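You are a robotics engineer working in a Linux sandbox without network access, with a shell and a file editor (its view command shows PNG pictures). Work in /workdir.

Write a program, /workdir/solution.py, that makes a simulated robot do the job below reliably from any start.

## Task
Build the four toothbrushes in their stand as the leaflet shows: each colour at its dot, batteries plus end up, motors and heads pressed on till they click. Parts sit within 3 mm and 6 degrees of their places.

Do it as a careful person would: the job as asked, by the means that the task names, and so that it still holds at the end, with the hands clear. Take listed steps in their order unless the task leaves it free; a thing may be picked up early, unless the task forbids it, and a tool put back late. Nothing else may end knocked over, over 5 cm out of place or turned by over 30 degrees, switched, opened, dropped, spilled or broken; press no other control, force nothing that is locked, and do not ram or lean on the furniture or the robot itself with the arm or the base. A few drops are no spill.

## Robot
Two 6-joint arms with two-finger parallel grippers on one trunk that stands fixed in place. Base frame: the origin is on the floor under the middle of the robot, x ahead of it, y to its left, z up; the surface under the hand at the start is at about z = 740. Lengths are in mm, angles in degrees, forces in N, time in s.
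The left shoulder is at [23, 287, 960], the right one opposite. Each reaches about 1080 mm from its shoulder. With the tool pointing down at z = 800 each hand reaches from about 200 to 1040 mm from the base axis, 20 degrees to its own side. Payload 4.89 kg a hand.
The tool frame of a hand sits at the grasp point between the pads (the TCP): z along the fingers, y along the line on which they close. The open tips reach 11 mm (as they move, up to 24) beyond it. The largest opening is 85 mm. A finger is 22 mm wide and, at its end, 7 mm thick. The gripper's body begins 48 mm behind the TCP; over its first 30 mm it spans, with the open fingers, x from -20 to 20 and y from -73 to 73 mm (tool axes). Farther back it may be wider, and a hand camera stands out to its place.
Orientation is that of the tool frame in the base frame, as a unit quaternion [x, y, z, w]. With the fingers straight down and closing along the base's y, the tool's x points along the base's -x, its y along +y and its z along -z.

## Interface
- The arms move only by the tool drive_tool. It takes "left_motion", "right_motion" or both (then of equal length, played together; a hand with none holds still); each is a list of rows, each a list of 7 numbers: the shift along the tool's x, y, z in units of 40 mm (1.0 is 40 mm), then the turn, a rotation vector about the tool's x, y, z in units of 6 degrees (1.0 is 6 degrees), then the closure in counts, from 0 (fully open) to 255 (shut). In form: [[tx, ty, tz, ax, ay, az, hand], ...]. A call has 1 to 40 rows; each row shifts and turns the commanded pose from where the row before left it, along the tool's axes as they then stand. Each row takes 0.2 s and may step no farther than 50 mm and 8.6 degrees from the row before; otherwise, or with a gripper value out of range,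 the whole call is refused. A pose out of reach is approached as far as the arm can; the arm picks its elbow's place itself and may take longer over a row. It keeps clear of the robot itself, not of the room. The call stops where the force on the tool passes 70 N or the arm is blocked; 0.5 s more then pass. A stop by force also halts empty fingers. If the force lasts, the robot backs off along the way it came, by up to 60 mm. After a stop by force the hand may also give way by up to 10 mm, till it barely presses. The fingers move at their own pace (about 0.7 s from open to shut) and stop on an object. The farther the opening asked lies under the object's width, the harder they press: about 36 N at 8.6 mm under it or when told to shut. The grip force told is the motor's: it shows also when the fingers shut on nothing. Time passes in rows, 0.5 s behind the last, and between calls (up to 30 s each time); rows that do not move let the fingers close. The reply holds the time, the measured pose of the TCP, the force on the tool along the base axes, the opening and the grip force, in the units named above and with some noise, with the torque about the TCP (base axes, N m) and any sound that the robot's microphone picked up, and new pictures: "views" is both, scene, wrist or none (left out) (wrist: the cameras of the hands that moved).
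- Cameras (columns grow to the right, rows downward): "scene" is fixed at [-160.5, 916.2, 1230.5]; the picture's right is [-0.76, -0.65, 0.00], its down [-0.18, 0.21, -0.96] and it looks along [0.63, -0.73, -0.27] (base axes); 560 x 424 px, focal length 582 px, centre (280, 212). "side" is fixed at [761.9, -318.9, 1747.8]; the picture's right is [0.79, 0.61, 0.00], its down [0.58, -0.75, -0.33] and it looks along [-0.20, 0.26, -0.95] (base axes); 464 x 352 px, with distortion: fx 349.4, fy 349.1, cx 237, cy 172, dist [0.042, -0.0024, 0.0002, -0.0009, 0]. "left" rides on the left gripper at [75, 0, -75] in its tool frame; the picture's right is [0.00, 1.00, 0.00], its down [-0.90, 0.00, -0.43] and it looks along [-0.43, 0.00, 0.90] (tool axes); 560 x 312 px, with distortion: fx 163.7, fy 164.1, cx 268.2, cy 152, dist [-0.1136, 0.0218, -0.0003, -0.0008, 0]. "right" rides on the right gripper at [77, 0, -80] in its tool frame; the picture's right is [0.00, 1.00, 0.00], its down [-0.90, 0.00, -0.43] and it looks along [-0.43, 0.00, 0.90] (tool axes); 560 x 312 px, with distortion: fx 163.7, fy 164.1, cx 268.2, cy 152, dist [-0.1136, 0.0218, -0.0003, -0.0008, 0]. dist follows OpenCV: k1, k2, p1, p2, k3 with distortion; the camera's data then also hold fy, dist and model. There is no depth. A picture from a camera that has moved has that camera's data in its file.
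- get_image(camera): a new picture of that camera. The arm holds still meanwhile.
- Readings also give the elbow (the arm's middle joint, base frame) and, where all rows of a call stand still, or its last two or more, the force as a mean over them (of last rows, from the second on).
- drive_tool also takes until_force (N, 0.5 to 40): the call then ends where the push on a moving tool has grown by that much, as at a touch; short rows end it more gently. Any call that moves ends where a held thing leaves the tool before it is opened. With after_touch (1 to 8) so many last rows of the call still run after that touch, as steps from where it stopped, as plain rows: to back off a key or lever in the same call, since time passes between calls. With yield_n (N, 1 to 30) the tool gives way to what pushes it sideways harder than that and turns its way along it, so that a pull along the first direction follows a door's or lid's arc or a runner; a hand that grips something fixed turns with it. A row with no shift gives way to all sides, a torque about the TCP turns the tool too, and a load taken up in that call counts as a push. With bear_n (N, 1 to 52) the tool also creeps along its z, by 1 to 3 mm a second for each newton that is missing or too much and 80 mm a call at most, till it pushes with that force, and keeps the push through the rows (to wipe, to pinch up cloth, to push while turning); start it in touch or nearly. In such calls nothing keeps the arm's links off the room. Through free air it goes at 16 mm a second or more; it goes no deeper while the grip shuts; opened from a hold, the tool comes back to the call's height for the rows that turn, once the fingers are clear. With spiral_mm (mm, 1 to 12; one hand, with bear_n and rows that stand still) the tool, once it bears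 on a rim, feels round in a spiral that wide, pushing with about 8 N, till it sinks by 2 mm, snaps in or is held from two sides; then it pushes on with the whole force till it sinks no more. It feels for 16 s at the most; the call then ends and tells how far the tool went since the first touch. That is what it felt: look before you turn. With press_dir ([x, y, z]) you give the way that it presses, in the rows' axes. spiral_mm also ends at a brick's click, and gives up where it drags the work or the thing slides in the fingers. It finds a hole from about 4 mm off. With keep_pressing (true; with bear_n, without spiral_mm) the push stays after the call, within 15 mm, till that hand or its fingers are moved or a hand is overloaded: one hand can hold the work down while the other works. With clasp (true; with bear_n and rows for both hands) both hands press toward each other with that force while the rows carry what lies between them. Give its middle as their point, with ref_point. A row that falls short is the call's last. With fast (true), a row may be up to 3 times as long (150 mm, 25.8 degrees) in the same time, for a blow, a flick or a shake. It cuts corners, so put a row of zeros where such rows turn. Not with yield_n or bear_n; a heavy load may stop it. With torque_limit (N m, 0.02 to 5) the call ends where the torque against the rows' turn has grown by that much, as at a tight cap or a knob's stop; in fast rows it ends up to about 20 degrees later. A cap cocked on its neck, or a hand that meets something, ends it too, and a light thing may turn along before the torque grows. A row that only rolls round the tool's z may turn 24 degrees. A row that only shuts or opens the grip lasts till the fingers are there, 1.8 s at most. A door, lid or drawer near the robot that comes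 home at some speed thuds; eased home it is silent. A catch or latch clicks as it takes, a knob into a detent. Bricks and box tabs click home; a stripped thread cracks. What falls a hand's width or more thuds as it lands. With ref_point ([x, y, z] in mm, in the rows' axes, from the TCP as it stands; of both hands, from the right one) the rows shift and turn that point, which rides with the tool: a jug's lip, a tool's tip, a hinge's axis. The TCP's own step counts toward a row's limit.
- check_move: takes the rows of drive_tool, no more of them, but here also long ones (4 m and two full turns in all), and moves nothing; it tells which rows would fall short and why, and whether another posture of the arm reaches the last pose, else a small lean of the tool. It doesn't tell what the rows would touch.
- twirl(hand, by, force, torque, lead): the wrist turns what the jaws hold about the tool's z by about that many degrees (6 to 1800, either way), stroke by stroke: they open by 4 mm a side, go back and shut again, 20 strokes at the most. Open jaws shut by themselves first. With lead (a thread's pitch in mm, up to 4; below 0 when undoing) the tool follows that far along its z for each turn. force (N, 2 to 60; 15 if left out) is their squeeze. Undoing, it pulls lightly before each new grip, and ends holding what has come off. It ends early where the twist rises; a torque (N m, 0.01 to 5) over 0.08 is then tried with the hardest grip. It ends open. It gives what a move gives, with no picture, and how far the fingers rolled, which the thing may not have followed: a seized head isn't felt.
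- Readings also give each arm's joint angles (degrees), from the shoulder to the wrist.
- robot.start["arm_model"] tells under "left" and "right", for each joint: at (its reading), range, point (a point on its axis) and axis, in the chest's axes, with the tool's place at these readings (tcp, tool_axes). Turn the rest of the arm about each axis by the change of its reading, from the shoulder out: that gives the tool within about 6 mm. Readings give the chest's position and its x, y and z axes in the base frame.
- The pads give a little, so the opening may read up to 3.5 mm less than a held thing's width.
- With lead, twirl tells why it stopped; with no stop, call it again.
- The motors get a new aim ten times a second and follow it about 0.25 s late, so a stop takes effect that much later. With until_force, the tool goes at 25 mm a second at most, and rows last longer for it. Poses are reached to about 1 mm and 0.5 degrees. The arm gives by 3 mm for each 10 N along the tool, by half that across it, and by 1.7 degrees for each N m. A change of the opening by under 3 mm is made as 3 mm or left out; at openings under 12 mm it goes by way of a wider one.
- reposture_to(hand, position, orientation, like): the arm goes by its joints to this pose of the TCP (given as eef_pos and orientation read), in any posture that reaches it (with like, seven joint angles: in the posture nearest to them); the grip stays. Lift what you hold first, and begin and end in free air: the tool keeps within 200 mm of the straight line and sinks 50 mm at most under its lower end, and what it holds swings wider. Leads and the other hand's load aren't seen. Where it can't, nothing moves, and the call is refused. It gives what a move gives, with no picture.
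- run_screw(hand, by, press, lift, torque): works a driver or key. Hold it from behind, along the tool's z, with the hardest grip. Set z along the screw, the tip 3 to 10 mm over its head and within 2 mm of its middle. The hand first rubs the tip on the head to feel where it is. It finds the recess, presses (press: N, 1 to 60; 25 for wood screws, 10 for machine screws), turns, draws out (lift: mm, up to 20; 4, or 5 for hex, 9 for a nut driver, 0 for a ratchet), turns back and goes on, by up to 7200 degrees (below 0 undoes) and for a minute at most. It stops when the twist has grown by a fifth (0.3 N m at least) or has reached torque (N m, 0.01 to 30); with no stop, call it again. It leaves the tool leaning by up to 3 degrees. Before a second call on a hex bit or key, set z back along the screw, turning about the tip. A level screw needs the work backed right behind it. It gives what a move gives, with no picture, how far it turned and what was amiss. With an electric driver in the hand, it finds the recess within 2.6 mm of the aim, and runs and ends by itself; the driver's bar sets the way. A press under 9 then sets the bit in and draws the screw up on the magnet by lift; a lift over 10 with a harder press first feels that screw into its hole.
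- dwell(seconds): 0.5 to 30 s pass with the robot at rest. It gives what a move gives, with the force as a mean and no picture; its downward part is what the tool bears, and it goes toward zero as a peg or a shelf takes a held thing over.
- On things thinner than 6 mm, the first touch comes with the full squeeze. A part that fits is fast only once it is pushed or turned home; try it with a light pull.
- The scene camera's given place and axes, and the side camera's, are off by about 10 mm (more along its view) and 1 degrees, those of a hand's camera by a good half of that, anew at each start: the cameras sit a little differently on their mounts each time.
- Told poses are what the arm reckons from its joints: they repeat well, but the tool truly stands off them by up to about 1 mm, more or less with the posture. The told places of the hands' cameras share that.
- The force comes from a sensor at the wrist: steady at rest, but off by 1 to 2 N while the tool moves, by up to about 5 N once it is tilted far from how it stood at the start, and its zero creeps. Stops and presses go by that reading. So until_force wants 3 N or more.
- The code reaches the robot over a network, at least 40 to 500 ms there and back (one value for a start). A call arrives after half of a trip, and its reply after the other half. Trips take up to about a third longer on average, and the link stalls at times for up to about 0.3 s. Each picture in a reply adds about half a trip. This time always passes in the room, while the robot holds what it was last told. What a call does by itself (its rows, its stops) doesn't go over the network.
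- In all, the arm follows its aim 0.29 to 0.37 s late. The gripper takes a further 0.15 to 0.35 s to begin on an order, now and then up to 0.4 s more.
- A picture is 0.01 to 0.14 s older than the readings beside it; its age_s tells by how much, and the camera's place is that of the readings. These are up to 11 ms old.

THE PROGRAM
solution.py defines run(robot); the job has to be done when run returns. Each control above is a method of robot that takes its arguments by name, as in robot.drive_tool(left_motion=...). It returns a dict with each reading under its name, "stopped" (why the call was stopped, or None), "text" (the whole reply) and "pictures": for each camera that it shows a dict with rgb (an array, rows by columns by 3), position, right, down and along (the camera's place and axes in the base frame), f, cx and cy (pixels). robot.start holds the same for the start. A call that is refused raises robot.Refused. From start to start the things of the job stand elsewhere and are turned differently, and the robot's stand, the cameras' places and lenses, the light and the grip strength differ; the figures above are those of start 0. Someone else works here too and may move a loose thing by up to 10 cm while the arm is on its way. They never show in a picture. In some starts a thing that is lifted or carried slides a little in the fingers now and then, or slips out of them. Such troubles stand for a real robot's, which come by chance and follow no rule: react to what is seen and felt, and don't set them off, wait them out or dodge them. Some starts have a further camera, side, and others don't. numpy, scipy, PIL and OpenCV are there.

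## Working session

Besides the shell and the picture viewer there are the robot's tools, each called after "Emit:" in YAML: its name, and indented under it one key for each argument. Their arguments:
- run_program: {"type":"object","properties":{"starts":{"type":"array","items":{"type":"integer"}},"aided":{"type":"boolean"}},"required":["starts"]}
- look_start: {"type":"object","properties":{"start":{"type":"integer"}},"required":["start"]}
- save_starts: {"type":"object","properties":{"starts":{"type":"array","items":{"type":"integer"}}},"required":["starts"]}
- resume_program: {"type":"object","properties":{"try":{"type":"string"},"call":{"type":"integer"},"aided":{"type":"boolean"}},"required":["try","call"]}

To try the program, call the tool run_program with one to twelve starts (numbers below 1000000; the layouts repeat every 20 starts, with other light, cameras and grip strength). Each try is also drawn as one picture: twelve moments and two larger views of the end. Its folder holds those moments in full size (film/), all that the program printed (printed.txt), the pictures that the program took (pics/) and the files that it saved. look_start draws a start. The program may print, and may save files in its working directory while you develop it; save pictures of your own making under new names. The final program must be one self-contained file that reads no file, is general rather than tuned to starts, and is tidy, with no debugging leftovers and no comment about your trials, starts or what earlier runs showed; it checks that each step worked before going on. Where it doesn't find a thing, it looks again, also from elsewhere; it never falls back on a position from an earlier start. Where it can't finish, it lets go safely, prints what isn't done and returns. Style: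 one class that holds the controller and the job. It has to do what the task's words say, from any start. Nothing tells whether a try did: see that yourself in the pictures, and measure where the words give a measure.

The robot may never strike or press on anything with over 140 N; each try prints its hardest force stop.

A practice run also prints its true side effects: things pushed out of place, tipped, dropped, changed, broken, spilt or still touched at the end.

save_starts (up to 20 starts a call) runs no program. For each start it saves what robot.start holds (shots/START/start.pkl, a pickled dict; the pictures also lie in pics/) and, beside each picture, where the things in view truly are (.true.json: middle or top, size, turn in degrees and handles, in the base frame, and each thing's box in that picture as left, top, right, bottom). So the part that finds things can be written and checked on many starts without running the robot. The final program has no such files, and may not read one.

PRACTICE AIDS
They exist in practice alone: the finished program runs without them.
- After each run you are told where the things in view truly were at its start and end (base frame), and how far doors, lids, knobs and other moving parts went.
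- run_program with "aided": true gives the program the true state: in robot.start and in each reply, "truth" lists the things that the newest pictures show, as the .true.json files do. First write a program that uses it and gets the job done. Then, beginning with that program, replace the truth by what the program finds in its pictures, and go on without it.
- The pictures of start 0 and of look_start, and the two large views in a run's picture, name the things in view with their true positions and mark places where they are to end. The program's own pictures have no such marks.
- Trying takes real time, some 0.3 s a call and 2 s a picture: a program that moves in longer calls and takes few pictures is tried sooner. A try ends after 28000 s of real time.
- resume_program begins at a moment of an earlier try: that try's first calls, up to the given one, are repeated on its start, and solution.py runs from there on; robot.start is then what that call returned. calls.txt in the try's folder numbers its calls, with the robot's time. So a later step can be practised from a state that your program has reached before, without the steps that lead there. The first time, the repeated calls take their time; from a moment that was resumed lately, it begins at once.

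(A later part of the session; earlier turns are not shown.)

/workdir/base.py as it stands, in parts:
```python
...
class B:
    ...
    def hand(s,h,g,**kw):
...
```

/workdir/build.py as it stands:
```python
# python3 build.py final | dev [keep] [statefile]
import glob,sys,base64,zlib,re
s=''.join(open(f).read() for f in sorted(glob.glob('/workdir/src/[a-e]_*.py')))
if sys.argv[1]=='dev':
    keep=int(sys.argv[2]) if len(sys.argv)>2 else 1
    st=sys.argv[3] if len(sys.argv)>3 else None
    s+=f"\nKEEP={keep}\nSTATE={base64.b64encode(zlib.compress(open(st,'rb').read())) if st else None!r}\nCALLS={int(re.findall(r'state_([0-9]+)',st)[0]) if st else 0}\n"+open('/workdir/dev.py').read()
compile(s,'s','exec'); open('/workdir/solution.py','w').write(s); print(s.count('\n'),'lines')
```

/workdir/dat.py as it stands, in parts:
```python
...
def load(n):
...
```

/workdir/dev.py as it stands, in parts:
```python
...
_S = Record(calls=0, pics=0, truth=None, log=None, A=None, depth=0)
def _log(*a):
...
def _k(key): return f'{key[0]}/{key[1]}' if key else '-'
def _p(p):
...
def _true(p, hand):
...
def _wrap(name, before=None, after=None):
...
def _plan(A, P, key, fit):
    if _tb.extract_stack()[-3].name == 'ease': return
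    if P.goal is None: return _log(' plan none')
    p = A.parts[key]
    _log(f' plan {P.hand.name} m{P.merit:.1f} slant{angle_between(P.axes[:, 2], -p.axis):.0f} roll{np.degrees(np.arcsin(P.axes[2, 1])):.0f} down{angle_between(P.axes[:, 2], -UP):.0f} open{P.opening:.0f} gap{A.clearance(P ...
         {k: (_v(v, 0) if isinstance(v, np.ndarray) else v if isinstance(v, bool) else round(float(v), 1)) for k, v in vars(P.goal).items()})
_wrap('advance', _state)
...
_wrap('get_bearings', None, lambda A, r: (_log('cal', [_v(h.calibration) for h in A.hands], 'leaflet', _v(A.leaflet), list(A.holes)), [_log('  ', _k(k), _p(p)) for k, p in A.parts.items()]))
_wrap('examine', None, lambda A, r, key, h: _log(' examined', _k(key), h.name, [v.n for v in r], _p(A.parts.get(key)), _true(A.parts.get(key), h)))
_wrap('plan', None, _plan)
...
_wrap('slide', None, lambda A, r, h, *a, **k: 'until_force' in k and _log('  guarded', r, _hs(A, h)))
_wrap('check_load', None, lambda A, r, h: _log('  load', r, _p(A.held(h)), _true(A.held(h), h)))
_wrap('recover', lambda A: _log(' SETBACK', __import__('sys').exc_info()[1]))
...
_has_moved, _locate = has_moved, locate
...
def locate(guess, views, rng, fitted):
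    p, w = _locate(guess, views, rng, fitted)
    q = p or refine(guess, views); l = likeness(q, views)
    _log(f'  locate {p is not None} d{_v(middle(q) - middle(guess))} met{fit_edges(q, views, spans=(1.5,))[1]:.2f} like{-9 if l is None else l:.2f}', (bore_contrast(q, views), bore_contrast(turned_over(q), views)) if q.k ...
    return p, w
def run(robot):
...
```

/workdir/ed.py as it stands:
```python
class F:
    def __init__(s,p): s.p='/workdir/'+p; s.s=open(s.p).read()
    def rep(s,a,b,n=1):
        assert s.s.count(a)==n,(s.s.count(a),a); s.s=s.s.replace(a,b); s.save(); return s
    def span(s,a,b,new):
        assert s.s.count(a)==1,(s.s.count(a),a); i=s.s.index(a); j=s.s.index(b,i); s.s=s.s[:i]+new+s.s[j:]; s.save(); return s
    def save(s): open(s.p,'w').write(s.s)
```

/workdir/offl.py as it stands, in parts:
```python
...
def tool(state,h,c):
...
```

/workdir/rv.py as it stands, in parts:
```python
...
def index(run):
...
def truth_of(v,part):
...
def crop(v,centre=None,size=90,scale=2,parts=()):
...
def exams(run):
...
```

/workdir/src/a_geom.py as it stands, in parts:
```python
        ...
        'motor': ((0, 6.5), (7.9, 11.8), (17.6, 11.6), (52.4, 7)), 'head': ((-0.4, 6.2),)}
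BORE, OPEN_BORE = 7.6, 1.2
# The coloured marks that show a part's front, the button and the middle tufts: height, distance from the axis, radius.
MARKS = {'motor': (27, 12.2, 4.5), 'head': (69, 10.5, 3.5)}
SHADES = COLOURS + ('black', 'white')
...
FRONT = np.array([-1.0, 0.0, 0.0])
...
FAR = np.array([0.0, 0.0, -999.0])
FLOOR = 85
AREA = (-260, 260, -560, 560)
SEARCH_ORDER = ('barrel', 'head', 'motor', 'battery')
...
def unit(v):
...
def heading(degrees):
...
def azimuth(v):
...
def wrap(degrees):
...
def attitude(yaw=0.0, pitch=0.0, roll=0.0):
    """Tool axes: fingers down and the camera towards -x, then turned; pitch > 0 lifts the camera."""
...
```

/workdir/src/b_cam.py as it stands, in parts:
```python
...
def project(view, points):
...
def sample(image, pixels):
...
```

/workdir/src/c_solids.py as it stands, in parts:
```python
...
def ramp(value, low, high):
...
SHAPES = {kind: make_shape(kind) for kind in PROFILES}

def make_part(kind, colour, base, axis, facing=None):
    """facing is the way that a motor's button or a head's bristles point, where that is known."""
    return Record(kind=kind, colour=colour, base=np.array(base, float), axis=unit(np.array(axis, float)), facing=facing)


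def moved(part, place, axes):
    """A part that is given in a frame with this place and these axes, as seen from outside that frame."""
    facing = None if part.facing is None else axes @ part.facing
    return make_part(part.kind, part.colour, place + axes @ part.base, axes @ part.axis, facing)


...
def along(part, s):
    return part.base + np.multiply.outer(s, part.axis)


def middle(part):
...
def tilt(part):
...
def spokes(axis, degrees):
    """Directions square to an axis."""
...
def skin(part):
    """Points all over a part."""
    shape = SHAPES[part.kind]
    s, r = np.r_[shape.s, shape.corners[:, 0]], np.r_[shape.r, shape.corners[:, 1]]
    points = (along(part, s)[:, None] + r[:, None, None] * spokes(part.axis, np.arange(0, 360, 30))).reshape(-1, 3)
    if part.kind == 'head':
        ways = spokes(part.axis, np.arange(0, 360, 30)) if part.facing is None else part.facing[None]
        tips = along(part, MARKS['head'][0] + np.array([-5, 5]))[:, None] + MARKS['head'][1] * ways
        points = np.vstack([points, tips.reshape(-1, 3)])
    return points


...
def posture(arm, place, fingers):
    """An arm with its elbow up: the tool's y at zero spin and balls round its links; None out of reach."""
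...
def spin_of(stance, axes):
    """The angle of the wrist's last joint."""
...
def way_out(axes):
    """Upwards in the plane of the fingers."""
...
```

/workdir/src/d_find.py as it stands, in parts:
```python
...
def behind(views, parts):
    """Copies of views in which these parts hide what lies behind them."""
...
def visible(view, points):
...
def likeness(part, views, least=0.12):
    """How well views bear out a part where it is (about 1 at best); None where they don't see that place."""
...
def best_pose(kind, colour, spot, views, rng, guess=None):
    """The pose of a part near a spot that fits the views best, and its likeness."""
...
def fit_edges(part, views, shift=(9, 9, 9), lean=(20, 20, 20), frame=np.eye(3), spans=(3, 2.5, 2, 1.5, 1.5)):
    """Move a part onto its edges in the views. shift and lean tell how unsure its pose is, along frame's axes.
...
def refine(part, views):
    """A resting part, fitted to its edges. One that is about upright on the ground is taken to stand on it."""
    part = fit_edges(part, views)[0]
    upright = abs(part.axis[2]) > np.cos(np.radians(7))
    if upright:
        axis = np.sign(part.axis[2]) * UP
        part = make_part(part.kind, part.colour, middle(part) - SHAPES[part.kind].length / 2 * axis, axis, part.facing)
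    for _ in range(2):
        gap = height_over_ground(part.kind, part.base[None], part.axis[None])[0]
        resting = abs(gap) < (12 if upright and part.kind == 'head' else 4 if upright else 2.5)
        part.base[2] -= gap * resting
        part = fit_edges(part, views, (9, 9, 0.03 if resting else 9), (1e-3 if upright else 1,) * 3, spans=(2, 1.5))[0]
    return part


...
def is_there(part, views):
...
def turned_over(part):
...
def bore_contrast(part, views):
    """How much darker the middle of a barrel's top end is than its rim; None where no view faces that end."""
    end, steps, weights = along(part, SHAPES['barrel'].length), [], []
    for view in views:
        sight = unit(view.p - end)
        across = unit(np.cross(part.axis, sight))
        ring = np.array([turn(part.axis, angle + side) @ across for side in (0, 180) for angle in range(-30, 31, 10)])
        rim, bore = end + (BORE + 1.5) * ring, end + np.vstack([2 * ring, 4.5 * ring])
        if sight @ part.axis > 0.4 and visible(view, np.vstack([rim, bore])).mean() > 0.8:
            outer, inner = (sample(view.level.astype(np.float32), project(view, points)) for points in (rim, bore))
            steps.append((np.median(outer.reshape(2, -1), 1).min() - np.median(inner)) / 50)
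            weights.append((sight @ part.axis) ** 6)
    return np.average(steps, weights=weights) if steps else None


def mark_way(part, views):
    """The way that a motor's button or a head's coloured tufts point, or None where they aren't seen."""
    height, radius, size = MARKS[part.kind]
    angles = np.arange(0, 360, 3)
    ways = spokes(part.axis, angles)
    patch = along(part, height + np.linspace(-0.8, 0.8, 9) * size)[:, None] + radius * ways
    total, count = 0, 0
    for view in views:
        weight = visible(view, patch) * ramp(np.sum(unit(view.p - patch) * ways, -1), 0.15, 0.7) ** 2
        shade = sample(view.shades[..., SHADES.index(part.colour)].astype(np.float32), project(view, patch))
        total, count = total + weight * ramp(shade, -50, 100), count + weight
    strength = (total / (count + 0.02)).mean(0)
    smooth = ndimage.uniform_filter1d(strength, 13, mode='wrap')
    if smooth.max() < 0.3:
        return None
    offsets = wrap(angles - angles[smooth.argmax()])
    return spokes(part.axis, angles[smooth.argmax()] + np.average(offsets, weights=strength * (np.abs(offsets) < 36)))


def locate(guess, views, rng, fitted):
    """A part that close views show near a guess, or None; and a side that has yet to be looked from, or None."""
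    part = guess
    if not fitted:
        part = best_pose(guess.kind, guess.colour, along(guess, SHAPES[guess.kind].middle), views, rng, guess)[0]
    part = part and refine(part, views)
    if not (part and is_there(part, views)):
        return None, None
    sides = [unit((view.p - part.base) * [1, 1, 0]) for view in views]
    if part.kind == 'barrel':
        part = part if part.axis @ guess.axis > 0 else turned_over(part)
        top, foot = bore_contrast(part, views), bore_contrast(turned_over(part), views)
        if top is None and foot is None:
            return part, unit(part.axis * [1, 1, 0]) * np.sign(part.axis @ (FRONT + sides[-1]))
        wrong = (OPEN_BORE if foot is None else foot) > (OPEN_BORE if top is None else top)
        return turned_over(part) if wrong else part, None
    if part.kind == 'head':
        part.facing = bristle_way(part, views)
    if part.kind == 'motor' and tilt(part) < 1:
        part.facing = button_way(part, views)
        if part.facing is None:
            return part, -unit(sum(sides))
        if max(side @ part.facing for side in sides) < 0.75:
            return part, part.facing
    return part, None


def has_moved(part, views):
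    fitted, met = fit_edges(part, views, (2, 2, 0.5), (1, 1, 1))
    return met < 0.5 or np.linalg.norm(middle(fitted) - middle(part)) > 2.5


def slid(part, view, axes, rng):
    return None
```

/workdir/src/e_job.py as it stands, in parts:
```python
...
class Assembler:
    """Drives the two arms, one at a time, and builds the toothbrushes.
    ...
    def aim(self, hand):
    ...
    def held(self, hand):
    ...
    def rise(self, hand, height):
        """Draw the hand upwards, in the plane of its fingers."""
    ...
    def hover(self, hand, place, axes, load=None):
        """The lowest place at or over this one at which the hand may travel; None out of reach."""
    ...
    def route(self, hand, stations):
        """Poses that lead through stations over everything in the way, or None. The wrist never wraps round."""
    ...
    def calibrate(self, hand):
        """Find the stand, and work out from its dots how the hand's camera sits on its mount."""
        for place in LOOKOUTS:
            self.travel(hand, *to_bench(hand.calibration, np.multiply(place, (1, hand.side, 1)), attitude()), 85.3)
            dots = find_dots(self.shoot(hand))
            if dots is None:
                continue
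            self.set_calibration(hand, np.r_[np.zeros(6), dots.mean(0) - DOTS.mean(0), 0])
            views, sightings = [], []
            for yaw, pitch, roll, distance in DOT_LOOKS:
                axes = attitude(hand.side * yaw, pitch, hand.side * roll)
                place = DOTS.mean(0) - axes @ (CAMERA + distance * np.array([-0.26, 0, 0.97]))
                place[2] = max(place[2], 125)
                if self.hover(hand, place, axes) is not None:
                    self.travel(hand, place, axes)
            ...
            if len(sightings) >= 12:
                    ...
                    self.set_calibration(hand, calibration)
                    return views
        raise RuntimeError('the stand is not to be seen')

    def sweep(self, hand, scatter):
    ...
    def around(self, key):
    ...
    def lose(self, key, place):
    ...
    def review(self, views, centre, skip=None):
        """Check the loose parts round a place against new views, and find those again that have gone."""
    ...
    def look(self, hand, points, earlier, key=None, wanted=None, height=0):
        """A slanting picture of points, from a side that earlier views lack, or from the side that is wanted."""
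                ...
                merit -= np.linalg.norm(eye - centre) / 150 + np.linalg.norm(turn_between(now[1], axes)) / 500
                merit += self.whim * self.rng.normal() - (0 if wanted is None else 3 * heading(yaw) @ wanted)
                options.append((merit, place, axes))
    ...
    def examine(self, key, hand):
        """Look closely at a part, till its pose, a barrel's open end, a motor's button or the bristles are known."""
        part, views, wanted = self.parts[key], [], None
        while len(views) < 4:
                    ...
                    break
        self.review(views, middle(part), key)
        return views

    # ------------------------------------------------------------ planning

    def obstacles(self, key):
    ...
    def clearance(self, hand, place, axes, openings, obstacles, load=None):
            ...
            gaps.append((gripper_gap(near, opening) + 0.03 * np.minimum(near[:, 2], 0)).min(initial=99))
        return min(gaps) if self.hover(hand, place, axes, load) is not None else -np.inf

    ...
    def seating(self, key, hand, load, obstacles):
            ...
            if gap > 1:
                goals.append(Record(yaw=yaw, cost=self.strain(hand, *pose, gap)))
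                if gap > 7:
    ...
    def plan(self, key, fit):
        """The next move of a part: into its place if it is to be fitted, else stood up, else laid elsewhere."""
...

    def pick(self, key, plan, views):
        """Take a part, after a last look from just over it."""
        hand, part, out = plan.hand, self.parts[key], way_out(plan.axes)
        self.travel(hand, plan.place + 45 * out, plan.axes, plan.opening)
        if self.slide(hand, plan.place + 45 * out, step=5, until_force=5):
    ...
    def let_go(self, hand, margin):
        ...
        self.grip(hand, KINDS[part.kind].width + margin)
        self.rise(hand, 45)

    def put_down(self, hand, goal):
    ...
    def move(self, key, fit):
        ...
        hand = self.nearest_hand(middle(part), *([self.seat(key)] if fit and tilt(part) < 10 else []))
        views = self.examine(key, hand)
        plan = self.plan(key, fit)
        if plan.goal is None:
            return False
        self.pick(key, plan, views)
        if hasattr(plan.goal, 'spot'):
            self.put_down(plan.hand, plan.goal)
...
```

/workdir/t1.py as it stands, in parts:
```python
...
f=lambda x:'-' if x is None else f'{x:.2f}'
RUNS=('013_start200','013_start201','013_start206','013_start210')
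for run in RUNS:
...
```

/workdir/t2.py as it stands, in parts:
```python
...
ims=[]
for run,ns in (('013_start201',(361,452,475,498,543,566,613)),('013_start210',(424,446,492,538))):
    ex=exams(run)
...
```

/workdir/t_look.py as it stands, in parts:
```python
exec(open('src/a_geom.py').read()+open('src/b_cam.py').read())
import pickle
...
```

```bash
cd /workdir && cat > t3.py <<'EOF'
from rv import *
def prof(part,views):
    height, radius, size = MARKS[part.kind]
    angles = np.arange(0, 360, 3)
    ways = spokes(part.axis, angles)
    patch = along(part, height + np.linspace(-0.8, 0.8, 9) * size)[:, None] + radius * ways
    total, count = 0, 0
    for view in views:
        weight = visible(view, patch) * ramp(np.sum(unit(view.p - patch) * ways, -1), 0.15, 0.7) ** 2
        shade = sample(view.shades[..., SHADES.index(part.colour)].astype(np.float32), project(view, patch))
        total, count = total + weight * ramp(shade, -50, 100), count + weight
    strength = (total / (count + 0.02)).mean(0)
    smooth = ndimage.uniform_filter1d(strength, 13, mode='wrap'); k=smooth.argmax()
    offsets = wrap(angles - angles[smooth.argmax()])
    return smooth.max(), azimuth(spokes(part.axis, angles[smooth.argmax()] + np.average(offsets, weights=1e-9+strength * (np.abs(offsets) < 36))))
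for kind in ('motor','head'):
  R=[]
  for run in ('013_start200','013_start201','013_start206','013_start210'):
    for e in exams(run):
        if e.key[0]!=kind or tilt(e.part)>5: continue
        for n in e.ns:
            v=view(run,n); t=truth_of(v,e.part)
            if t is None: continue
            s,a=prof(e.part,[v]); rel=wrap(t['yaw']-90-azimuth(v.p-e.part.base))
            R.append((abs(rel),s,wrap(a-t['yaw']+90)*np.sign(rel),np.degrees(np.arcsin(unit(v.p-along(e.part,MARKS[kind][0]))[2])),e.part.base[2]))
  R=np.array(R)
  for lo,hi in ((0,10),(10,20),(20,30),(30,40),(40,50),(50,70),(70,100),(100,181)):
    r=R[(R[:,0]>=lo)&(R[:,0]<hi)]
    if len(r): print(kind,lo,hi,len(r),'strength',np.percentile(r[:,1],[0,25,50,100]).round(2),'err',np.percentile(r[:,2],[0,25,50,75,100]).round(1),'elev',np.percentile(r[:,3],[0,100]).round())
EOF
python3 t3.py
```

```text
motor 0 10 7 strength [0.22 0.33 0.35 0.55] err [-2.8 -1.8 -0.2  0.5  0.9] elev [46. 56.]
motor 10 20 11 strength [0.25 0.32 0.42 0.46] err [-3.8 -1.8 -0.3  0.4  1.6] elev [47. 49.]
motor 20 30 18 strength [0.21 0.29 0.39 0.5 ] err [-3.6 -1.4 -0.9 -0.3  0.6] elev [46. 50.]
motor 30 40 8 strength [0.27 0.29 0.34 0.52] err [-2.9 -1.   0.4  0.8  2.3] elev [46. 49.]
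motor 40 50 18 strength [0.   0.13 0.29 0.38] err [ -4.9  -3.5  -2.9  -0.6 136.5] elev [46. 56.]
motor 50 70 13 strength [0.   0.   0.   0.24] err [-136.5  -57.5   -4.7   88.5  176.5] elev [47. 49.]
motor 70 100 28 strength [0. 0. 0. 0.] err [-176.5  -32.8   -1.5   48.5  136.5] elev [46. 57.]
motor 100 181 60 strength [0. 0. 0. 0.] err [-176.5  -48.5    0.    47.5  166.5] elev [46. 57.]
head 0 10 14 strength [0.34 0.36 0.43 0.86] err [-1.8 -0.7 -0.1  1.1  3.4] elev [32. 37.]
head 10 20 6 strength [0.21 0.31 0.39 0.83] err [-2.9 -2.  -1.3  0.1  0.9] elev [32. 36.]
head 20 30 2 strength [0.6  0.61 0.62 0.65] err [-2.6 -1.9 -1.1 -0.3  0.4] elev [34. 36.]
head 30 40 3 strength [0.54 0.57 0.59 0.62] err [-3.3 -3.1 -2.9 -2.6 -2.2] elev [33. 37.]
head 40 50 4 strength [0.05 0.19 0.35 0.52] err [-5.2 -4.9 -3.6 -2.1 -1.3] elev [33. 36.]
head 50 70 2 strength [0.06 0.07 0.08 0.1 ] err [-62.6 -62.5 -62.5 -62.4 -62.4] elev [34. 35.]
head 70 100 22 strength [0.   0.03 0.08 0.19] err [-95.8 -76.8 -75.  -72.9  -1.5] elev [31. 37.]
head 100 181 11 strength [0.07 0.17 0.2  0.33] err [-150.9 -147.9 -133.6 -107.9  178.3] elev [33. 36.]
```

```bash
cd /workdir && cat > t2.py <<'EOF'
from rv import *
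L=[]
for run in ('013_start200','013_start201','013_start206','013_start210'):
    for e in exams(run):
        if e.key[0]!='head' or tilt(e.part)>5: continue
        for n in e.ns:
            v=view(run,n); t=truth_of(v,e.part)
            if t is None: continue
            rel=wrap(t['yaw']-90-azimuth(v.p-e.part.base))
            im=crop(v,along(e.part,69),36,4)
            sh=Record(**{**vars(v),'rgb':np.repeat((v.shades[...,SHADES.index(e.part.colour)].astype(int)+100).astype(np.uint8)[...,None],3,2)})
            im2=crop(sh,along(e.part,69),36,4)
            cv2.putText(im,f'{run[-3:]} {rel:.0f}',(2,12),0,.45,(0,0,255))
            L.append((abs(rel),np.vstack([im,im2])))
L.sort(key=lambda x:x[0]); L=[x[1] for x in L]
idx=np.round(np.linspace(4,len(L)-1,24)).astype(int); ims=[L[i] for i in idx]
cv2.imwrite('tmp.png',np.vstack([np.hstack(ims[:8]),np.hstack(ims[8:16]),np.hstack(ims[16:])]))
EOF
python3 t2.py
```

```text
(no output)
```

View /workdir/tmp.png

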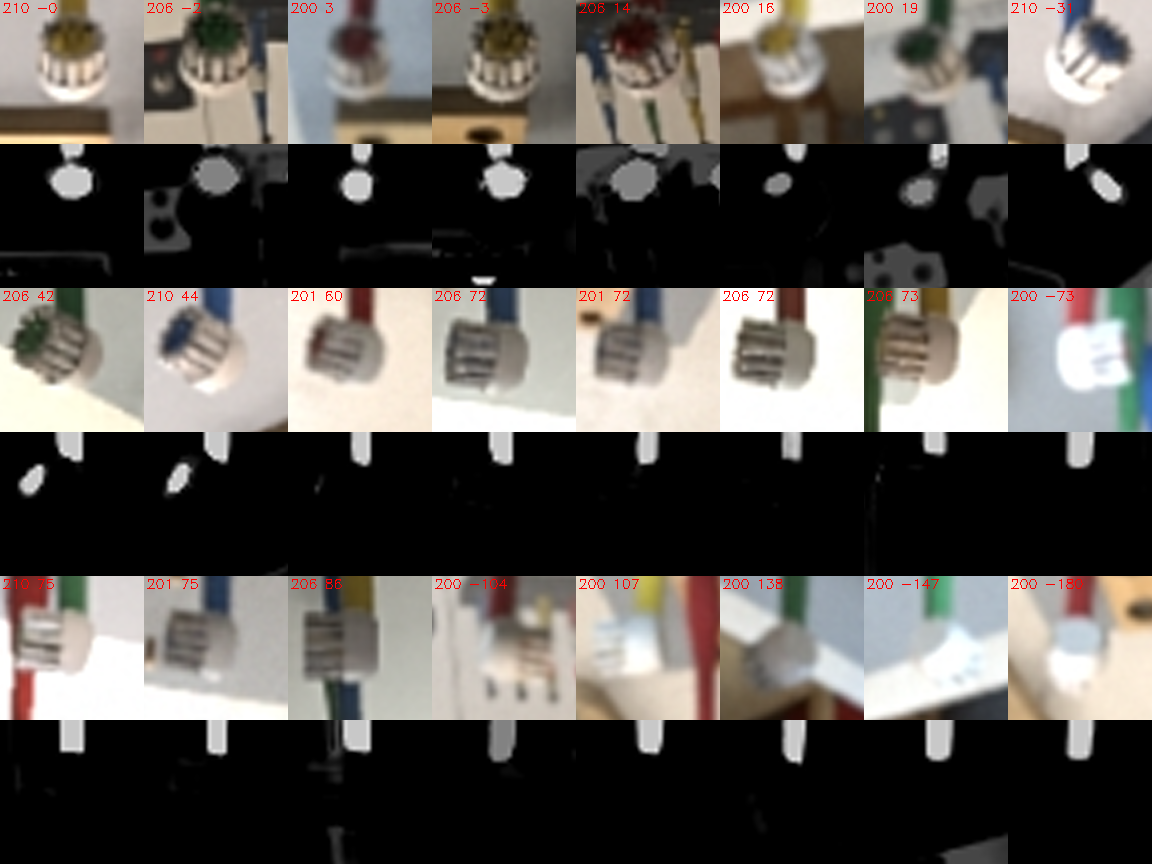

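```bash
cd /workdir && sed -i 's/^from rv import \*/from rv import *\nMARKS.update(head=(70.5,10.5,2.2),motor=(26.5,12.2,2.8))/' t3.py && python3 t3.py
```

```text
motor 0 10 7 strength [0.33 0.49 0.51 0.73] err [-2.8 -1.8 -0.2  0.4  0.9] elev [46. 57.]
motor 10 20 11 strength [0.4  0.49 0.53 0.62] err [-3.8 -1.8 -0.2  0.5  1.7] elev [47. 49.]
motor 20 30 18 strength [0.33 0.42 0.52 0.67] err [-3.6 -1.4 -0.8 -0.1  0.8] elev [46. 51.]
motor 30 40 8 strength [0.4  0.44 0.5  0.67] err [-2.9 -0.4  0.4  0.7  2.8] elev [46. 49.]
motor 40 50 18 strength [0.   0.21 0.38 0.54] err [ -4.7  -3.5  -2.5  -0.3 136.5] elev [46. 57.]
motor 50 70 13 strength [0.   0.   0.   0.31] err [-136.5  -57.5   -6.7   76.5  176.5] elev [47. 49.]
motor 70 100 28 strength [0. 0. 0. 0.] err [-176.5  -32.8   -1.5   48.5  136.5] elev [46. 57.]
motor 100 181 60 strength [0. 0. 0. 0.] err [-176.5  -48.5    0.    47.5  166.5] elev [46. 57.]
head 0 10 14 strength [0.22 0.27 0.37 0.8 ] err [-2.  -0.5 -0.2  0.8  2.9] elev [31. 36.]
head 10 20 6 strength [0.14 0.37 0.38 0.77] err [-3.  -1.8 -1.   0.2  2.4] elev [31. 36.]
head 20 30 2 strength [0.43 0.5  0.58 0.73] err [-1.7 -1.5 -1.3 -1.2 -1. ] elev [34. 36.]
head 30 40 3 strength [0.57 0.6  0.62 0.64] err [-3.5 -2.9 -2.4 -2.1 -1.9] elev [32. 36.]
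head 40 50 4 strength [0.06 0.25 0.39 0.53] err [-4.8 -4.5 -3.1 -1.7 -1.3] elev [32. 36.]
head 50 70 2 strength [0. 0. 0. 0.] err [-6.  -5.8 -5.6 -5.4 -5.2] elev [34. 34.]
head 70 100 22 strength [0. 0. 0. 0.] err [-95.2  -1.5  -1.5   1.2   2.5] elev [30. 36.]
head 100 181 11 strength [0.   0.   0.   0.08] err [-157.5 -144.4 -110.1    1.5  179.5] elev [33. 36.]
```

```bash
cd /workdir && grep -n -B3 -A3 "finds no way" runs/013_start210/log.txt | head -24 | cut -c1-200; echo ....; grep -n -B9 -A6 "red motor is not where" runs/013_start210/log.txt | cut -c1-200 | head -40; grep -h "off aim" runs/013*/log.txt | wc -l;  grep -h -B1 "off aim" runs/013*/log.txt | cut -c1-150 | head -12
```

```text
378-[599 t1284 r1422]   locate True d(-0.3,0.3,-1.0) met0.91 like1.83  
379-[599 t1284 r1422]  examined motor/red right [596, 599] mot:r m(69.0,-197.9,11.8) t90.2 a56  | true d(-0.3,0.1,0.0) t91 yaw136.0
380-[599 t1284 r1423]  plan right m-3.9 slant40 roll14 down52 open40 gap3.5 {'upright': True, 'spot': '(-120,0,0)', 'yaw': 0.0, 'cost': 0.0}
381:[599 t1284 r1423]  SETBACK the right arm finds no way there
382-[599 t1284 r1425] == advance motor/red
383-[603 t1294 r1434]   locate True d(0.3,-0.1,0.4) met0.88 like1.85  
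384-[603 t1294 r1434]  examined motor/red right [601, 603] mot:r m(69.2,-198.0,12.2) t89.2 a56  | true d(-0.5,0.2,-0.4) t91 yaw136.0
385-[603 t1294 r1434]  plan right m-3.8 slant40 roll14 down51 open40 gap3.7 {'upright': True, 'spot': '(-120,0,0)', 'yaw': 0.0, 'cost': 0.0}
386:[603 t1294 r1434]  SETBACK the right arm finds no way there
387-[603 t1294 r1436] == advance motor/blue
388-[607 t1304 r1445]   locate True d(-0.3,0.1,0.7) met0.79 like1.80  
389-[607 t1304 r1445]  examined motor/blue right [605, 607] mot:b m(-0.9,-233.4,12.5) t88.3 a88  | true d(-0.4,-0.4,-0.7) t91 yaw1.0
--
438-[678 t1462 r1646]   locate True d(0.4,-0.1,-0.4) met0.77 like1.80  
439-[678 t1462 r1646]  examined motor/red right [676, 678] mot:r m(69.1,-197.9,11.9) t89.7 a56  | true d(-0.4,0.0,-0.1) t91 yaw137.0
440-[678 t1462 r1647]  plan right m-3.8 slant40 roll14 down51 open40 gap3.5 {'upright': True, 'spot': '(-100,-20,0)', 'yaw': 0.0, 'cost': 0.0}
441:[678 t1462 r1647]  SETBACK the right arm finds no way there
442-[678 t1462 r1647] == advance motor/red
443-[683 t1476 r1664]   locate True d(0.0,0.0,-0.1) met0.89 like1.82  
444-[683 t1476 r1664]  examined motor/red right [680, 683] mot:r m(69.1,-197.8,11.8) t90.1 a56  | true d(-0.4,-0.0,0.0) t91 yaw137.0
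445-[683 t1476 r1665]  plan right m-3.7 slant40 roll14 down52 open40 gap3.5 {'upright': True, 'spot': '(-140,0,0)', 'yaw': 0.0, 'cost': 0.0}
446:[683 t1476 r1665]  SETBACK the right arm finds no way there
447-[683 t1476 r1665] == advance motor/red
448-[687 t1488 r1676]   locate True d(-0.1,-0.4,1.0) met0.79 like1.71  
....
476-[725 t1574 r1791]   bear 17  F(-0.3,0.9,16.2) w23.9 foot(1.43,88.49,75.79) t0.6
477-[726 t1574 r1797]   !! snap None
478-[726 t1576 r1797]   bear 24  F(-2.5,1.3,23.4) w23.9 foot(0.95,89.03,74.69) t0.5
479-[727 t1578 r1803]   bear 3  F(0.2,-0.4,3.7) w23.9 foot(0.68,89.31,74.99) t0.4
480-[728 t1579 r1806]   grip 32 F(0.3,-0.1,0.9) w32.3 tcp(1.2,89.6,108.0)
481-[734 t1594 r1820]   locate True d(0.7,0.0,-0.3) met0.68 like2.72  more
482-[736 t1599 r1825]   locate True d(-0.3,-0.1,-0.6) met0.60 like3.15  more
483-[738 t1606 r1831]   locate False d(0.1,0.0,0.2) met0.57 like3.02  
484-[738 t1606 r1831]  LOSE motor/red (0.8,89.1,110.6) examine
485:[738 t1606 r1831]  SETBACK the red motor is not where it was
486-[738 t1606 r1831] == advance motor/red
487-[744 t1620 r1846]  pick_out [('motor/red', 'None')]
488-[744 t1620 r1846]  search_all motor/red
489-[749 t1635 r1859]   off aim F(-0.2,-0.2,0.6) w85.3 tcp(113.3,416.9,145.7)
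490-[763 t1657 r1880]   off aim F(-0.2,-0.1,0.4) w85.3 tcp(-269.6,558.7,306.6)
491-[769 t1672 r1893]   off aim F(-0.2,0.6,1.5) w85.3 tcp(85.6,-395.0,145.6)
63
[86 t193 r189] == advance barrel/blue
[89 t204 r197]   off aim F(-1.0,-0.5,0.9) w85.1 tcp(-80.3,40.3,112.2)
--
[248 t572 r643] == advance barrel/blue
[250 t577 r647]   off aim F(-0.2,0.1,0.3) w84.9 tcp(-83.7,-39.8,111.4)
--
[347 t800 r912] == advance barrel/green
[349 t811 r919]   off aim F(0.1,-0.1,0.1) w35.6 tcp(-270.0,-528.7,306.8)
[353 t821 r928]   off aim F(0.6,-3.0,2.5) w84.9 tcp(86.3,239.8,112.7)
--
[360 t834 r939]   grip 0 F(0.7,-1.9,0.5) w23.9 tcp(84.0,239.0,69.2)
[363 t839 r947]   off aim F(0.8,-1.4,-0.6) w23.9 foot(-0.75,-30.66,83.20) t0.0
```

```bash
cd /workdir && ls runs/013_start210/ | grep state | tr '\n' ' ' | cut -c1-600; cat > st.py <<'EOF'
from rv import *
def load_state(f):
    d=pickle.load(open(f,'rb')); A=Assembler.__new__(Assembler); vars(A).update(d)
    A.hands=[Record(**h,rays=None,masks={}) for h in A.hands]
    return A
EOF
cat > t4.py <<'EOF'
from st import *
A=load_state('runs/013_start210/state_599.pkl')
key=('motor','red'); P=A.plan(key,True); h=P.hand
out=way_out(P.axes); tgt=P.place+45*out
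print(h.name,P.place.round(),P.axes[:,2].round(2),'hover(place)',A.hover(h,P.place,P.axes),'hover(tgt)',A.hover(h,tgt,P.axes))
for z in (0,45,80,120):
    s=posture(h.arm,P.place+z*out,P.axes[:,2]); print(z, s and (round(s.stretch,2),round(spin_of(s,P.axes)),h.arm.spin))
start=A.aim(h); end=(A.hover(h,tgt,P.axes),P.axes)
s=posture(h.arm,start[0],start[1][:,2]); print(start[0].round(),start[1][:,2].round(2),spin_of(s,start[1]))
if end[0] is not None:
  front = [(np.array([-130, np.clip(p[1], -250, 250), 150]), attitude()) for p, _ in (start, end)]
  print([A.route(h,[start,*via,end]) is not None for via in ([], front[1:], front[:1], front)])
EOF
python3 t4.py
```

```text
state_1020.pkl state_1052.pkl state_1063.pkl state_108.pkl state_1093.pkl state_134.pkl state_151.pkl state_169.pkl state_192.pkl state_219.pkl state_247.pkl state_274.pkl state_301.pkl state_326.pkl state_353.pkl state_374.pkl state_404.pkl state_421.pkl state_443.pkl state_466.pkl state_489.pkl state_512.pkl state_535.pkl state_559.pkl state_594.pkl state_599.pkl state_603.pkl state_620.pkl state_63.pkl state_644.pkl state_674.pkl state_678.pkl state_683.pkl state_702.pkl state_738.pkl state_781.pkl state_815.pkl state_850.pkl state_88.pkl state_884.pkl state_918.pkl state_952.pkl state_986.
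right [  74. -200.   32.] [-0.56 -0.55 -0.62] hover(place) [  73.90686316 -199.547536    113.25382147] hover(tgt) None
0 (np.float64(0.98), -39, 167.0)
45 None
80 None
120 None
[  63. -208.  112.] [-0.43  0.25 -0.87] -154.96169770163294
```

```bash
cd /workdir && for r in 200 201 206 210; do grep -hE "examined (motor|head).* m\([-0-9.]+,[-0-9.]+,1[0-9][0-9]\." runs/013_start$r/log.txt | sed -E 's/.*examined ([a-z]+\/.).* m(\([^)]*\)).*true d(\([^)]*\)) (.*)/\1 \3 \4;/' | tr '\n' ' '; echo; done; ls runs/013_start200 | grep -v state
```

```text
motor/r (-0.3,-0.7,1.8) t0 yaw-88.0; motor/g (0.0,-0.1,0.9) t0 yaw-89.0; motor/y (0.4,-0.2,1.1) t0 yaw-92.0; head/r (0.5,1.3,0.4) t1 yaw163.0; head/y (1.5,-0.1,-0.8) t0 yaw89.0; head/g (-1.7,-0.9,1.2) t0 yaw-89.0; 
motor/b (0.6,0.3,0.3) t0 yaw-89.0; motor/r (0.5,-0.6,1.3) t0 yaw-91.0; motor/g (0.7,-0.8,1.3) t0 yaw-88.0; head/r (-0.7,-1.4,-0.3) t0 yaw-89.0; head/g (-1.8,-1.0,-0.4) t1 yaw-90.0; head/b (-1.7,-0.7,-0.1) t0 yaw-92.0; 
motor/g (0.9,0.2,0.7) t0 yaw-91.0; motor/b (0.7,0.3,0.7) t0 yaw-89.0; motor/y (-0.1,0.4,0.4) t0 yaw-93.0; motor/r (0.3,0.3,1.3) t0 yaw-90.0; head/r (-1.1,0.8,-1.0) t1 yaw-88.0; head/g (-1.6,0.2,-1.4) t0 yaw-89.0; head/b (-1.8,1.0,-1.7) t1 yaw-90.0; head/y (-1.7,1.0,-1.5) t0 yaw-89.0; 
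motor/g (-0.5,0.6,1.5) t0 yaw-92.0; motor/y (-0.2,-0.1,1.4) t0 yaw-91.0; motor/b (-1.0,0.7,1.8) t0 yaw-92.0; head/y (-1.4,0.5,0.6) t1 yaw-89.0; head/b (-1.7,0.5,-0.8) t1 yaw-90.0; head/g (-1.4,0.4,-1.1) t1 yaw-93.0; 
calls.txt
film
film.png
log.txt
pics
printed.txt
solution.py
views.pkl
```

```bash
cd /workdir && cat > t5.py <<'EOF'
from rv import *
R={}; ims={}
for run in ('013_start200','013_start201','013_start206','013_start210'):
    for n,d in index(run).items():
        if d['why']!='check_load': continue
        v=view(run,n); p=moved(d['load'],*v.tool); t=truth_of(v,p); ax=v.tool[1]
        V=behind([v],list(d['parts'].values()))
        f,met=fit_edges(p,V,(3,.1,6),(.1,8,.1),ax,(4,3,2,1.5,1.5))
        top=d['load'].axis[2]<-.95
        k=(p.kind,'top' if top else 'side')
        R.setdefault(k,[]).append(np.r_[(f.base-p.base)@ax,np.cross(p.axis,f.axis)@ax[:,1]*57.3,met,(t['at']-middle(p))@ax if t else [0,0,0],likeness(p,V) or -9])
        ims.setdefault(k,[]).append(crop(v,middle(p),130,2,[f]))
np.set_printoptions(suppress=True,precision=1,linewidth=200)
for k,r in R.items():
    r=np.array(r); print(k,len(r),'foot x,z,rot,met,like: min',r[:,[0,2,3]].min(0),r[:,[4,8]].min(0).round(2).tolist(),'med',np.median(r[:,[0,2,3]],0),'max',r[:,[0,2,3]].max(0),'true',r[:,5:8].min(0),r[:,5:8].max(0))
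L=[i for k in ims for i in (ims[k][0],ims[k][-1])]; L+=[0*L[0]]*(-len(L)%4)
cv2.imwrite('tmp.png',np.vstack([np.hstack(L[i:i+4]) for i in range(0,len(L),4)]))
EOF
python3 t5.py
```

```text
('barrel', 'side') 20 foot x,z,rot,met,like: min [-1.9 -3.2 -7. ] [0.62, -9.0] med [ 0.2  0.7 -1.7] max [3.  6.3 1.8] true [-2.  -0.6 -0.4] [1.6 0.6 1.9]
('barrel', 'top') 15 foot x,z,rot,met,like: min [-1.6 -1.2 -1.3] [0.63, 0.57] med [-0.4  0.1 -0.2] max [0.3 1.4 0.8] true [-0.8 -1.  -0.2] [0.8 0.6 0.9]
('battery', 'top') 15 foot x,z,rot,met,like: min [-1.  -2.9 -1.2] [0.21, 0.05] med [-0.2 -0.4 -0.2] max [1.3 0.9 1.6] true [-0.5 -1.1 -1. ] [0.4 0.6 0.3]
('motor', 'side') 15 foot x,z,rot,met,like: min [-1.5 -3.6 -2.8] [0.61, -9.0] med [ 0.5 -0.4  1.3] max [2.7 2.5 3.4] true [-0.9 -0.6 -0.6] [1.5 0.4 1.7]
('motor', 'top') 37 foot x,z,rot,met,like: min [-0.8 -2.  -1.6] [0.4, -9.0] med [ 0.1 -0.3 -0.4] max [1.1 1.3 0.5] true [-1.1 -1.4 -1. ] [0.9 1.1 0.9]
('head', 'top') 13 foot x,z,rot,met,like: min [-1.9 -2.6 -1.8] [0.12, 0.37] med [-0.1  0.3 -0.1] max [0.6 2.6 0.5] true [-0.1 -1.5 -0.8] [2.4 1.2 0.5]
('battery', 'side') 1 foot x,z,rot,met,like: min [ 0.2 -0.1 -0.9] [0.7, -9.0] med [ 0.2 -0.1 -0.9] max [ 0.2 -0.1 -0.9] true [0.5 0.4 0.5] [0.5 0.4 0.5]
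```

View /workdir/tmp.png

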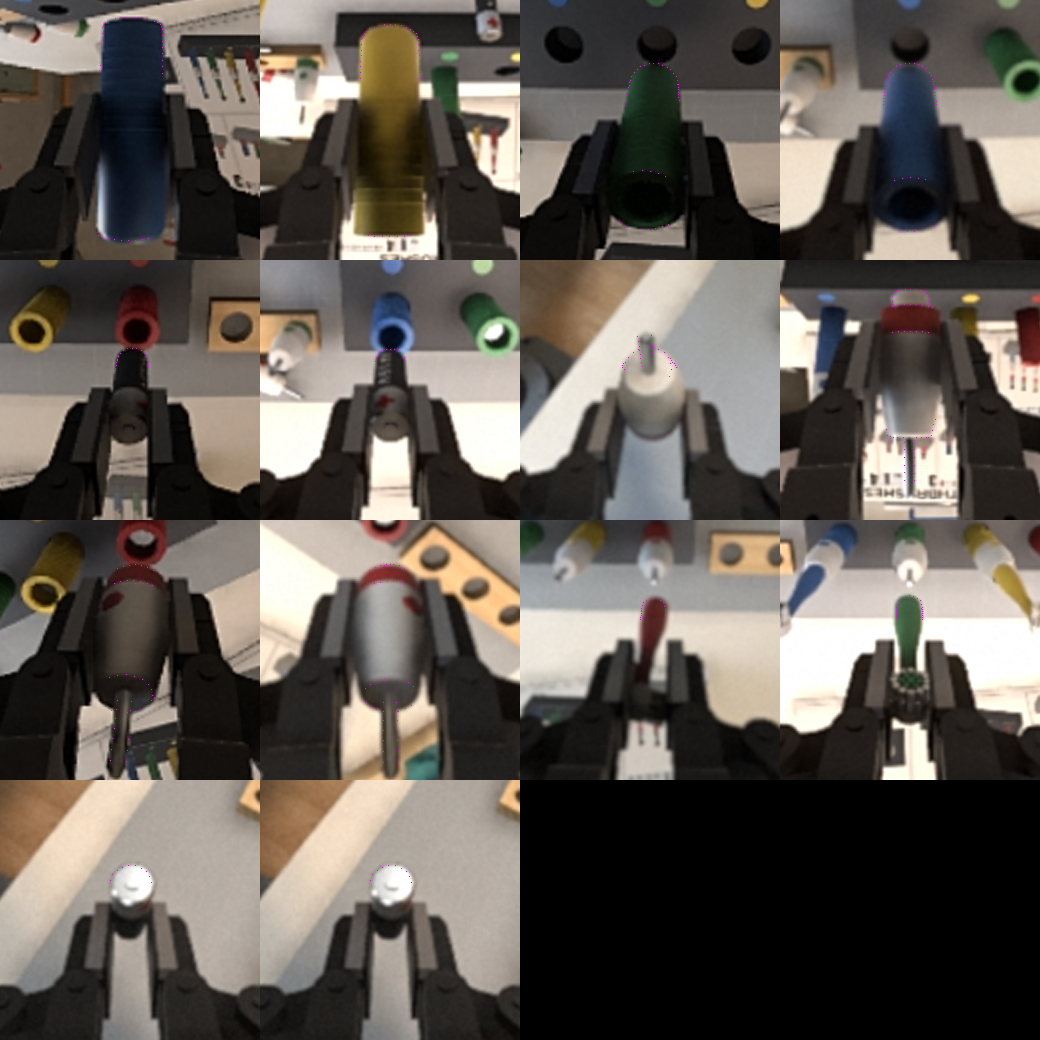

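```bash
cd /workdir && cat > p1.py <<'EOF'
from ed import F
F('src/a_geom.py').rep("BORE, OPEN_BORE = 7.6, 1.2","BORE, OPEN_BORE = 7.6, 0.5").rep("MARKS = {'motor': (27, 12.2, 4.5), 'head': (69, 10.5, 3.5)}","MARKS = {'motor': (26.5, 12.2, 2.8), 'head': (70.5, 10.5, 2.2)}")
F('src/c_solids.py').rep('''def make_part(kind, colour, base, axis, facing=None):
    """facing is the way that a motor's button or a head's bristles point, where that is known."""
    return Record(kind=kind, colour=colour, base=np.array(base, float), axis=unit(np.array(axis, float)), facing=facing)
''','''def make_part(kind, colour, base, axis, facing=None, sure=False):
    """facing: the way that a button or bristles point, where known; sure: a barrel's open end is beyond doubt."""
    return Record(kind=kind, colour=colour, base=np.array(base, float), axis=unit(np.array(axis, float)),
                  facing=facing, sure=sure)
''').rep("place + axes @ part.base, axes @ part.axis, facing)","place + axes @ part.base, axes @ part.axis, facing, part.sure)"
).rep("along(part, MARKS['head'][0] + np.array([-5, 5]))","along(part, np.array([64, 74]))")
f=F('src/d_find.py')
f.rep("ramp(shade, -50, 100)","ramp(shade, -35, 60)").rep("if smooth.max() < 0.3:","if smooth.max() < 0.15:").rep("sight @ part.axis > 0.4 and","sight @ part.axis > 0.6 and")
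f.span("def locate(","def has_moved",'''def locate(guess, views, rng, fitted):
    """The part that close views show near a guess, or None."""
    if fitted:
        part = refine(guess, views)
        mark = likeness(part, views)
        if mark is not None and mark < 0.1:
            return None
    else:
        part = best_pose(guess.kind, guess.colour, along(guess, SHAPES[guess.kind].middle), views, rng, guess)[0]
        part = part and refine(part, views)
        if not (part and is_there(part, views)):
            return None
    if part.kind == 'barrel':
        part = part if part.axis @ guess.axis > 0 else turned_over(part)
        top, foot = bore_contrast(part, views), bore_contrast(turned_over(part), views)
        standing = abs(part.axis[2]) > 0.99
        known = guess.sure and not standing and part.axis @ guess.axis > 0.9
        if not known and (OPEN_BORE if foot is None else foot) > (OPEN_BORE if top is None else top):
            part = turned_over(part)
        part.sure = known or standing
    elif part.kind in MARKS:
        part.facing = mark_way(part, views) if tilt(part) < 1 else None
    return part


def side_to_see(part, views):
    """From which side a part has yet to be seen: zero for any new side, None where it is known well enough."""
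    if part.kind == 'barrel' and not part.sure:
        if all(abs(unit(view.p - middle(part)) @ part.axis) < 0.78 for view in views):
            return unit(part.axis * [1, 1, 0]) * np.sign(part.axis @ FRONT + 1e-6)
    if part.kind in MARKS and tilt(part) < 1:
        if part.facing is None:
            return FRONT if part.kind == 'head' and not views else np.zeros(3)
        if all(unit((view.p - part.base) * [1, 1, 0]) @ part.facing < 0.88 for view in views):
            return part.facing
    return None


''')
f.rep("axis, axis, part.facing)","axis, axis)")
j=F('src/e_job.py')
j.rep("merit += self.whim * self.rng.normal() - (0 if wanted is None else 3 * heading(yaw) @ wanted)","merit += self.whim * self.rng.normal() + (0 if wanted is None else 5 * unit(eye - centre) @ wanted)")
j.span("        part, views, wanted = self.parts[key], [], None","        self.review(views, middle(part), key)",'''        part, views = self.parts[key], []
        wanted = side_to_see(part, views)
        while len(views) < 2 or (wanted is not None and len(views) < (3 if key[0] == 'barrel' else 6)):
            views.append(self.look(hand, along(part, np.linspace(5, 60, 5)), views, key, wanted))
            wanted = None
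            if len(views) > 1:
                found = locate(part, behind(views, self.around(key)), self.rng, key in self.done)
                if found is None:
                    self.lose(key, middle(part))
                    self.done.discard(key)
                    self.phantoms.append(part)
                    raise RuntimeError(f'the {key[1]} {key[0]} is not where it was')
                part = self.parts[key] = found
                wanted = side_to_see(part, views)
''')
j.rep("        return views\n\n    # ------------------------------------------------------------ planning","\n    # ------------------------------------------------------------ planning")
j.rep("        views = self.examine(key, hand)\n","        self.examine(key, hand)\n").rep("self.pick(key, plan, views)","self.pick(key, plan)").rep("def pick(self, key, plan, views)","def pick(self, key, plan)")
j.rep('''        return min(gaps) if self.hover(hand, place, axes, load) is not None else -np.inf''','''        over = place + APPROACH * way_out(axes)
        reached = posture(hand.arm, over, axes[:, 2]) and all(self.hover(hand, start, axes, load) is not None
                                                              for start in (place, over))
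        return min(gaps) if reached else -np.inf''')
j.rep("plan.place + 45 * out","plan.place + APPROACH * out",2).rep("        self.rise(hand, 45)\n","        self.rise(hand, APPROACH)\n")
j.rep("goals.append(Record(yaw=yaw,","goals.append(Record(spot=None, yaw=yaw,").rep("if hasattr(plan.goal, 'spot'):","if plan.goal.spot is not None:")
F('src/a_geom.py').rep("FLOOR = 85\n","FLOOR, APPROACH = 85, 45\n")
d=F('dev.py')
d.rep("_log(' examined', _k(key), h.name, [v.n for v in r],","_log(' examined', _k(key), h.name, list(_S.ns),")
d.rep("_wrap('examine', None,","_wrap('look', None, lambda A, r, h, pts, earlier, *a, **k: setattr(_S, 'ns', [v.n for v in earlier] + [r.n]))\n_wrap('examine', None,")
d.rep("for k, v in vars(P.goal).items()}","for k, v in vars(P.goal).items() if v is not None}")
d.rep("p, w = _locate(guess","p = _locate(guess").rep(", '' if w is None else 'more')\n    return p, w",")\n    return p")
d.rep("_wrap('check_load', None, lambda A, r, h: _log('  load', r, _p(A.held(h)), _true(A.held(h), h)))",
"""_wrap('check_load', None, lambda A, r, h: _log('  load', r, _p(A.held(h)), _true(A.held(h), h)))""")
EOF
python3 p1.py && python3 t1.py 2>&1 | cut -c1-420
```

```text
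Traceback (most recent call last):
  File "/workdir/t1.py", line 12, in <module>
    print(s,'standing',np.min(st).round(2))
                       ~~~~~~^^^^
TypeError: '<=' not supported between instances of 'NoneType' and 'NoneType'
```

```bash
cd /workdir && python3 - <<'EOF'
from ed import F
F('src/d_find.py').rep("sight @ part.axis > 0.6 and","sight @ part.axis > 0.35 and").rep("part.sure = known or standing","part.sure = known or standing and (top, foot) != (None, None)")
EOF
python3 t1.py 2>&1 | cut -c1-520; python3 build.py dev 1
```

```text
200 b67:t91 -/- b91:t180 -/-0.04 b109:t91 0.52/- b149:t90 0.04/- b171:t180 -/-0.05 b189:t91 0.56/- b229:t90 0.04/- b252:t180 -/-0.04 b270:t91 0.43/- b310:t91 0.07/- b332:t180 -/-0.04 standing 1.01
201 y86:t90 -/0.45 y104:t91 -/0.21 standing 1.34
206 standing 1.66
210 y136:t91 -/0.55 y154:t180 -/-0.05 y173:t91 -/- standing 1.33
head200 r724@3:1.0 y735@28:2.4 g746@43:4.8 r757@58:None r781@104:None y786@72:None y810@16:-0.3 g814@73:None g825@33:-2.7 g850@19:0.0
head201 r817@15:2.7 r843@1:-0.5 g847@0:1.7 g873@0:-2.3 b878@0:1.1 b903@2:0.7
head206 r500@3:1.1 r525@14:-3.0 y529@3:1.3 g541@34:2.2 g566@2:0.4 b571@72:None b596@3:1.1 y600@18:-1.4 y625@2:0.5
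head210 y1025@0:0.5 y1050@15:-1.8 g1054@29:-1.7 b1065@31:0.9 b1091@0:-0.3 g1095@75:None g1119@3:-1.1
motor200 r562@25:-3.0 r586@35:-1.4 g611@28:-3.1 g633@17:-1.2 g658@42:0.3 y687@34:1.1 y716@17:1.7
motor201 y339@0:-0.3 y361@29:2.2 y384@14:1.9 y407@1:0.9 y430@59:None y452@30:-0.3 y475@28:0.7 y498@13:1.0 y520@3:-2.7 y543@17:-3.7 y566@31:-3.0 y589@46:-4.7 y613@13:0.5 b655@23:0.0 b681@13:0.2 r705@21:-0.1 r735@46:2.7 g784@26:-0.4 g810@13:0.0
motor206 g273@4:0.0 g299@19:1.8 b321@44:0.3 b344@14:-1.8 b371@28:0.6 y394@69:None y416@9:2.6 y444@39:1.1 r470@29:0.8 r494@27:-0.0
motor210 g355@45:4.2 g377@30:0.2 g402@28:-1.0 y424@30:1.0 y446@0:0.5 y469@46:None y492@30:-1.4 y515@61:None y538@29:-0.5 y562@15:0.8 y587@29:-1.6 b623@66:None b647@22:0.8 b672@27:0.0 r707@2:0.6
1734 lines
```

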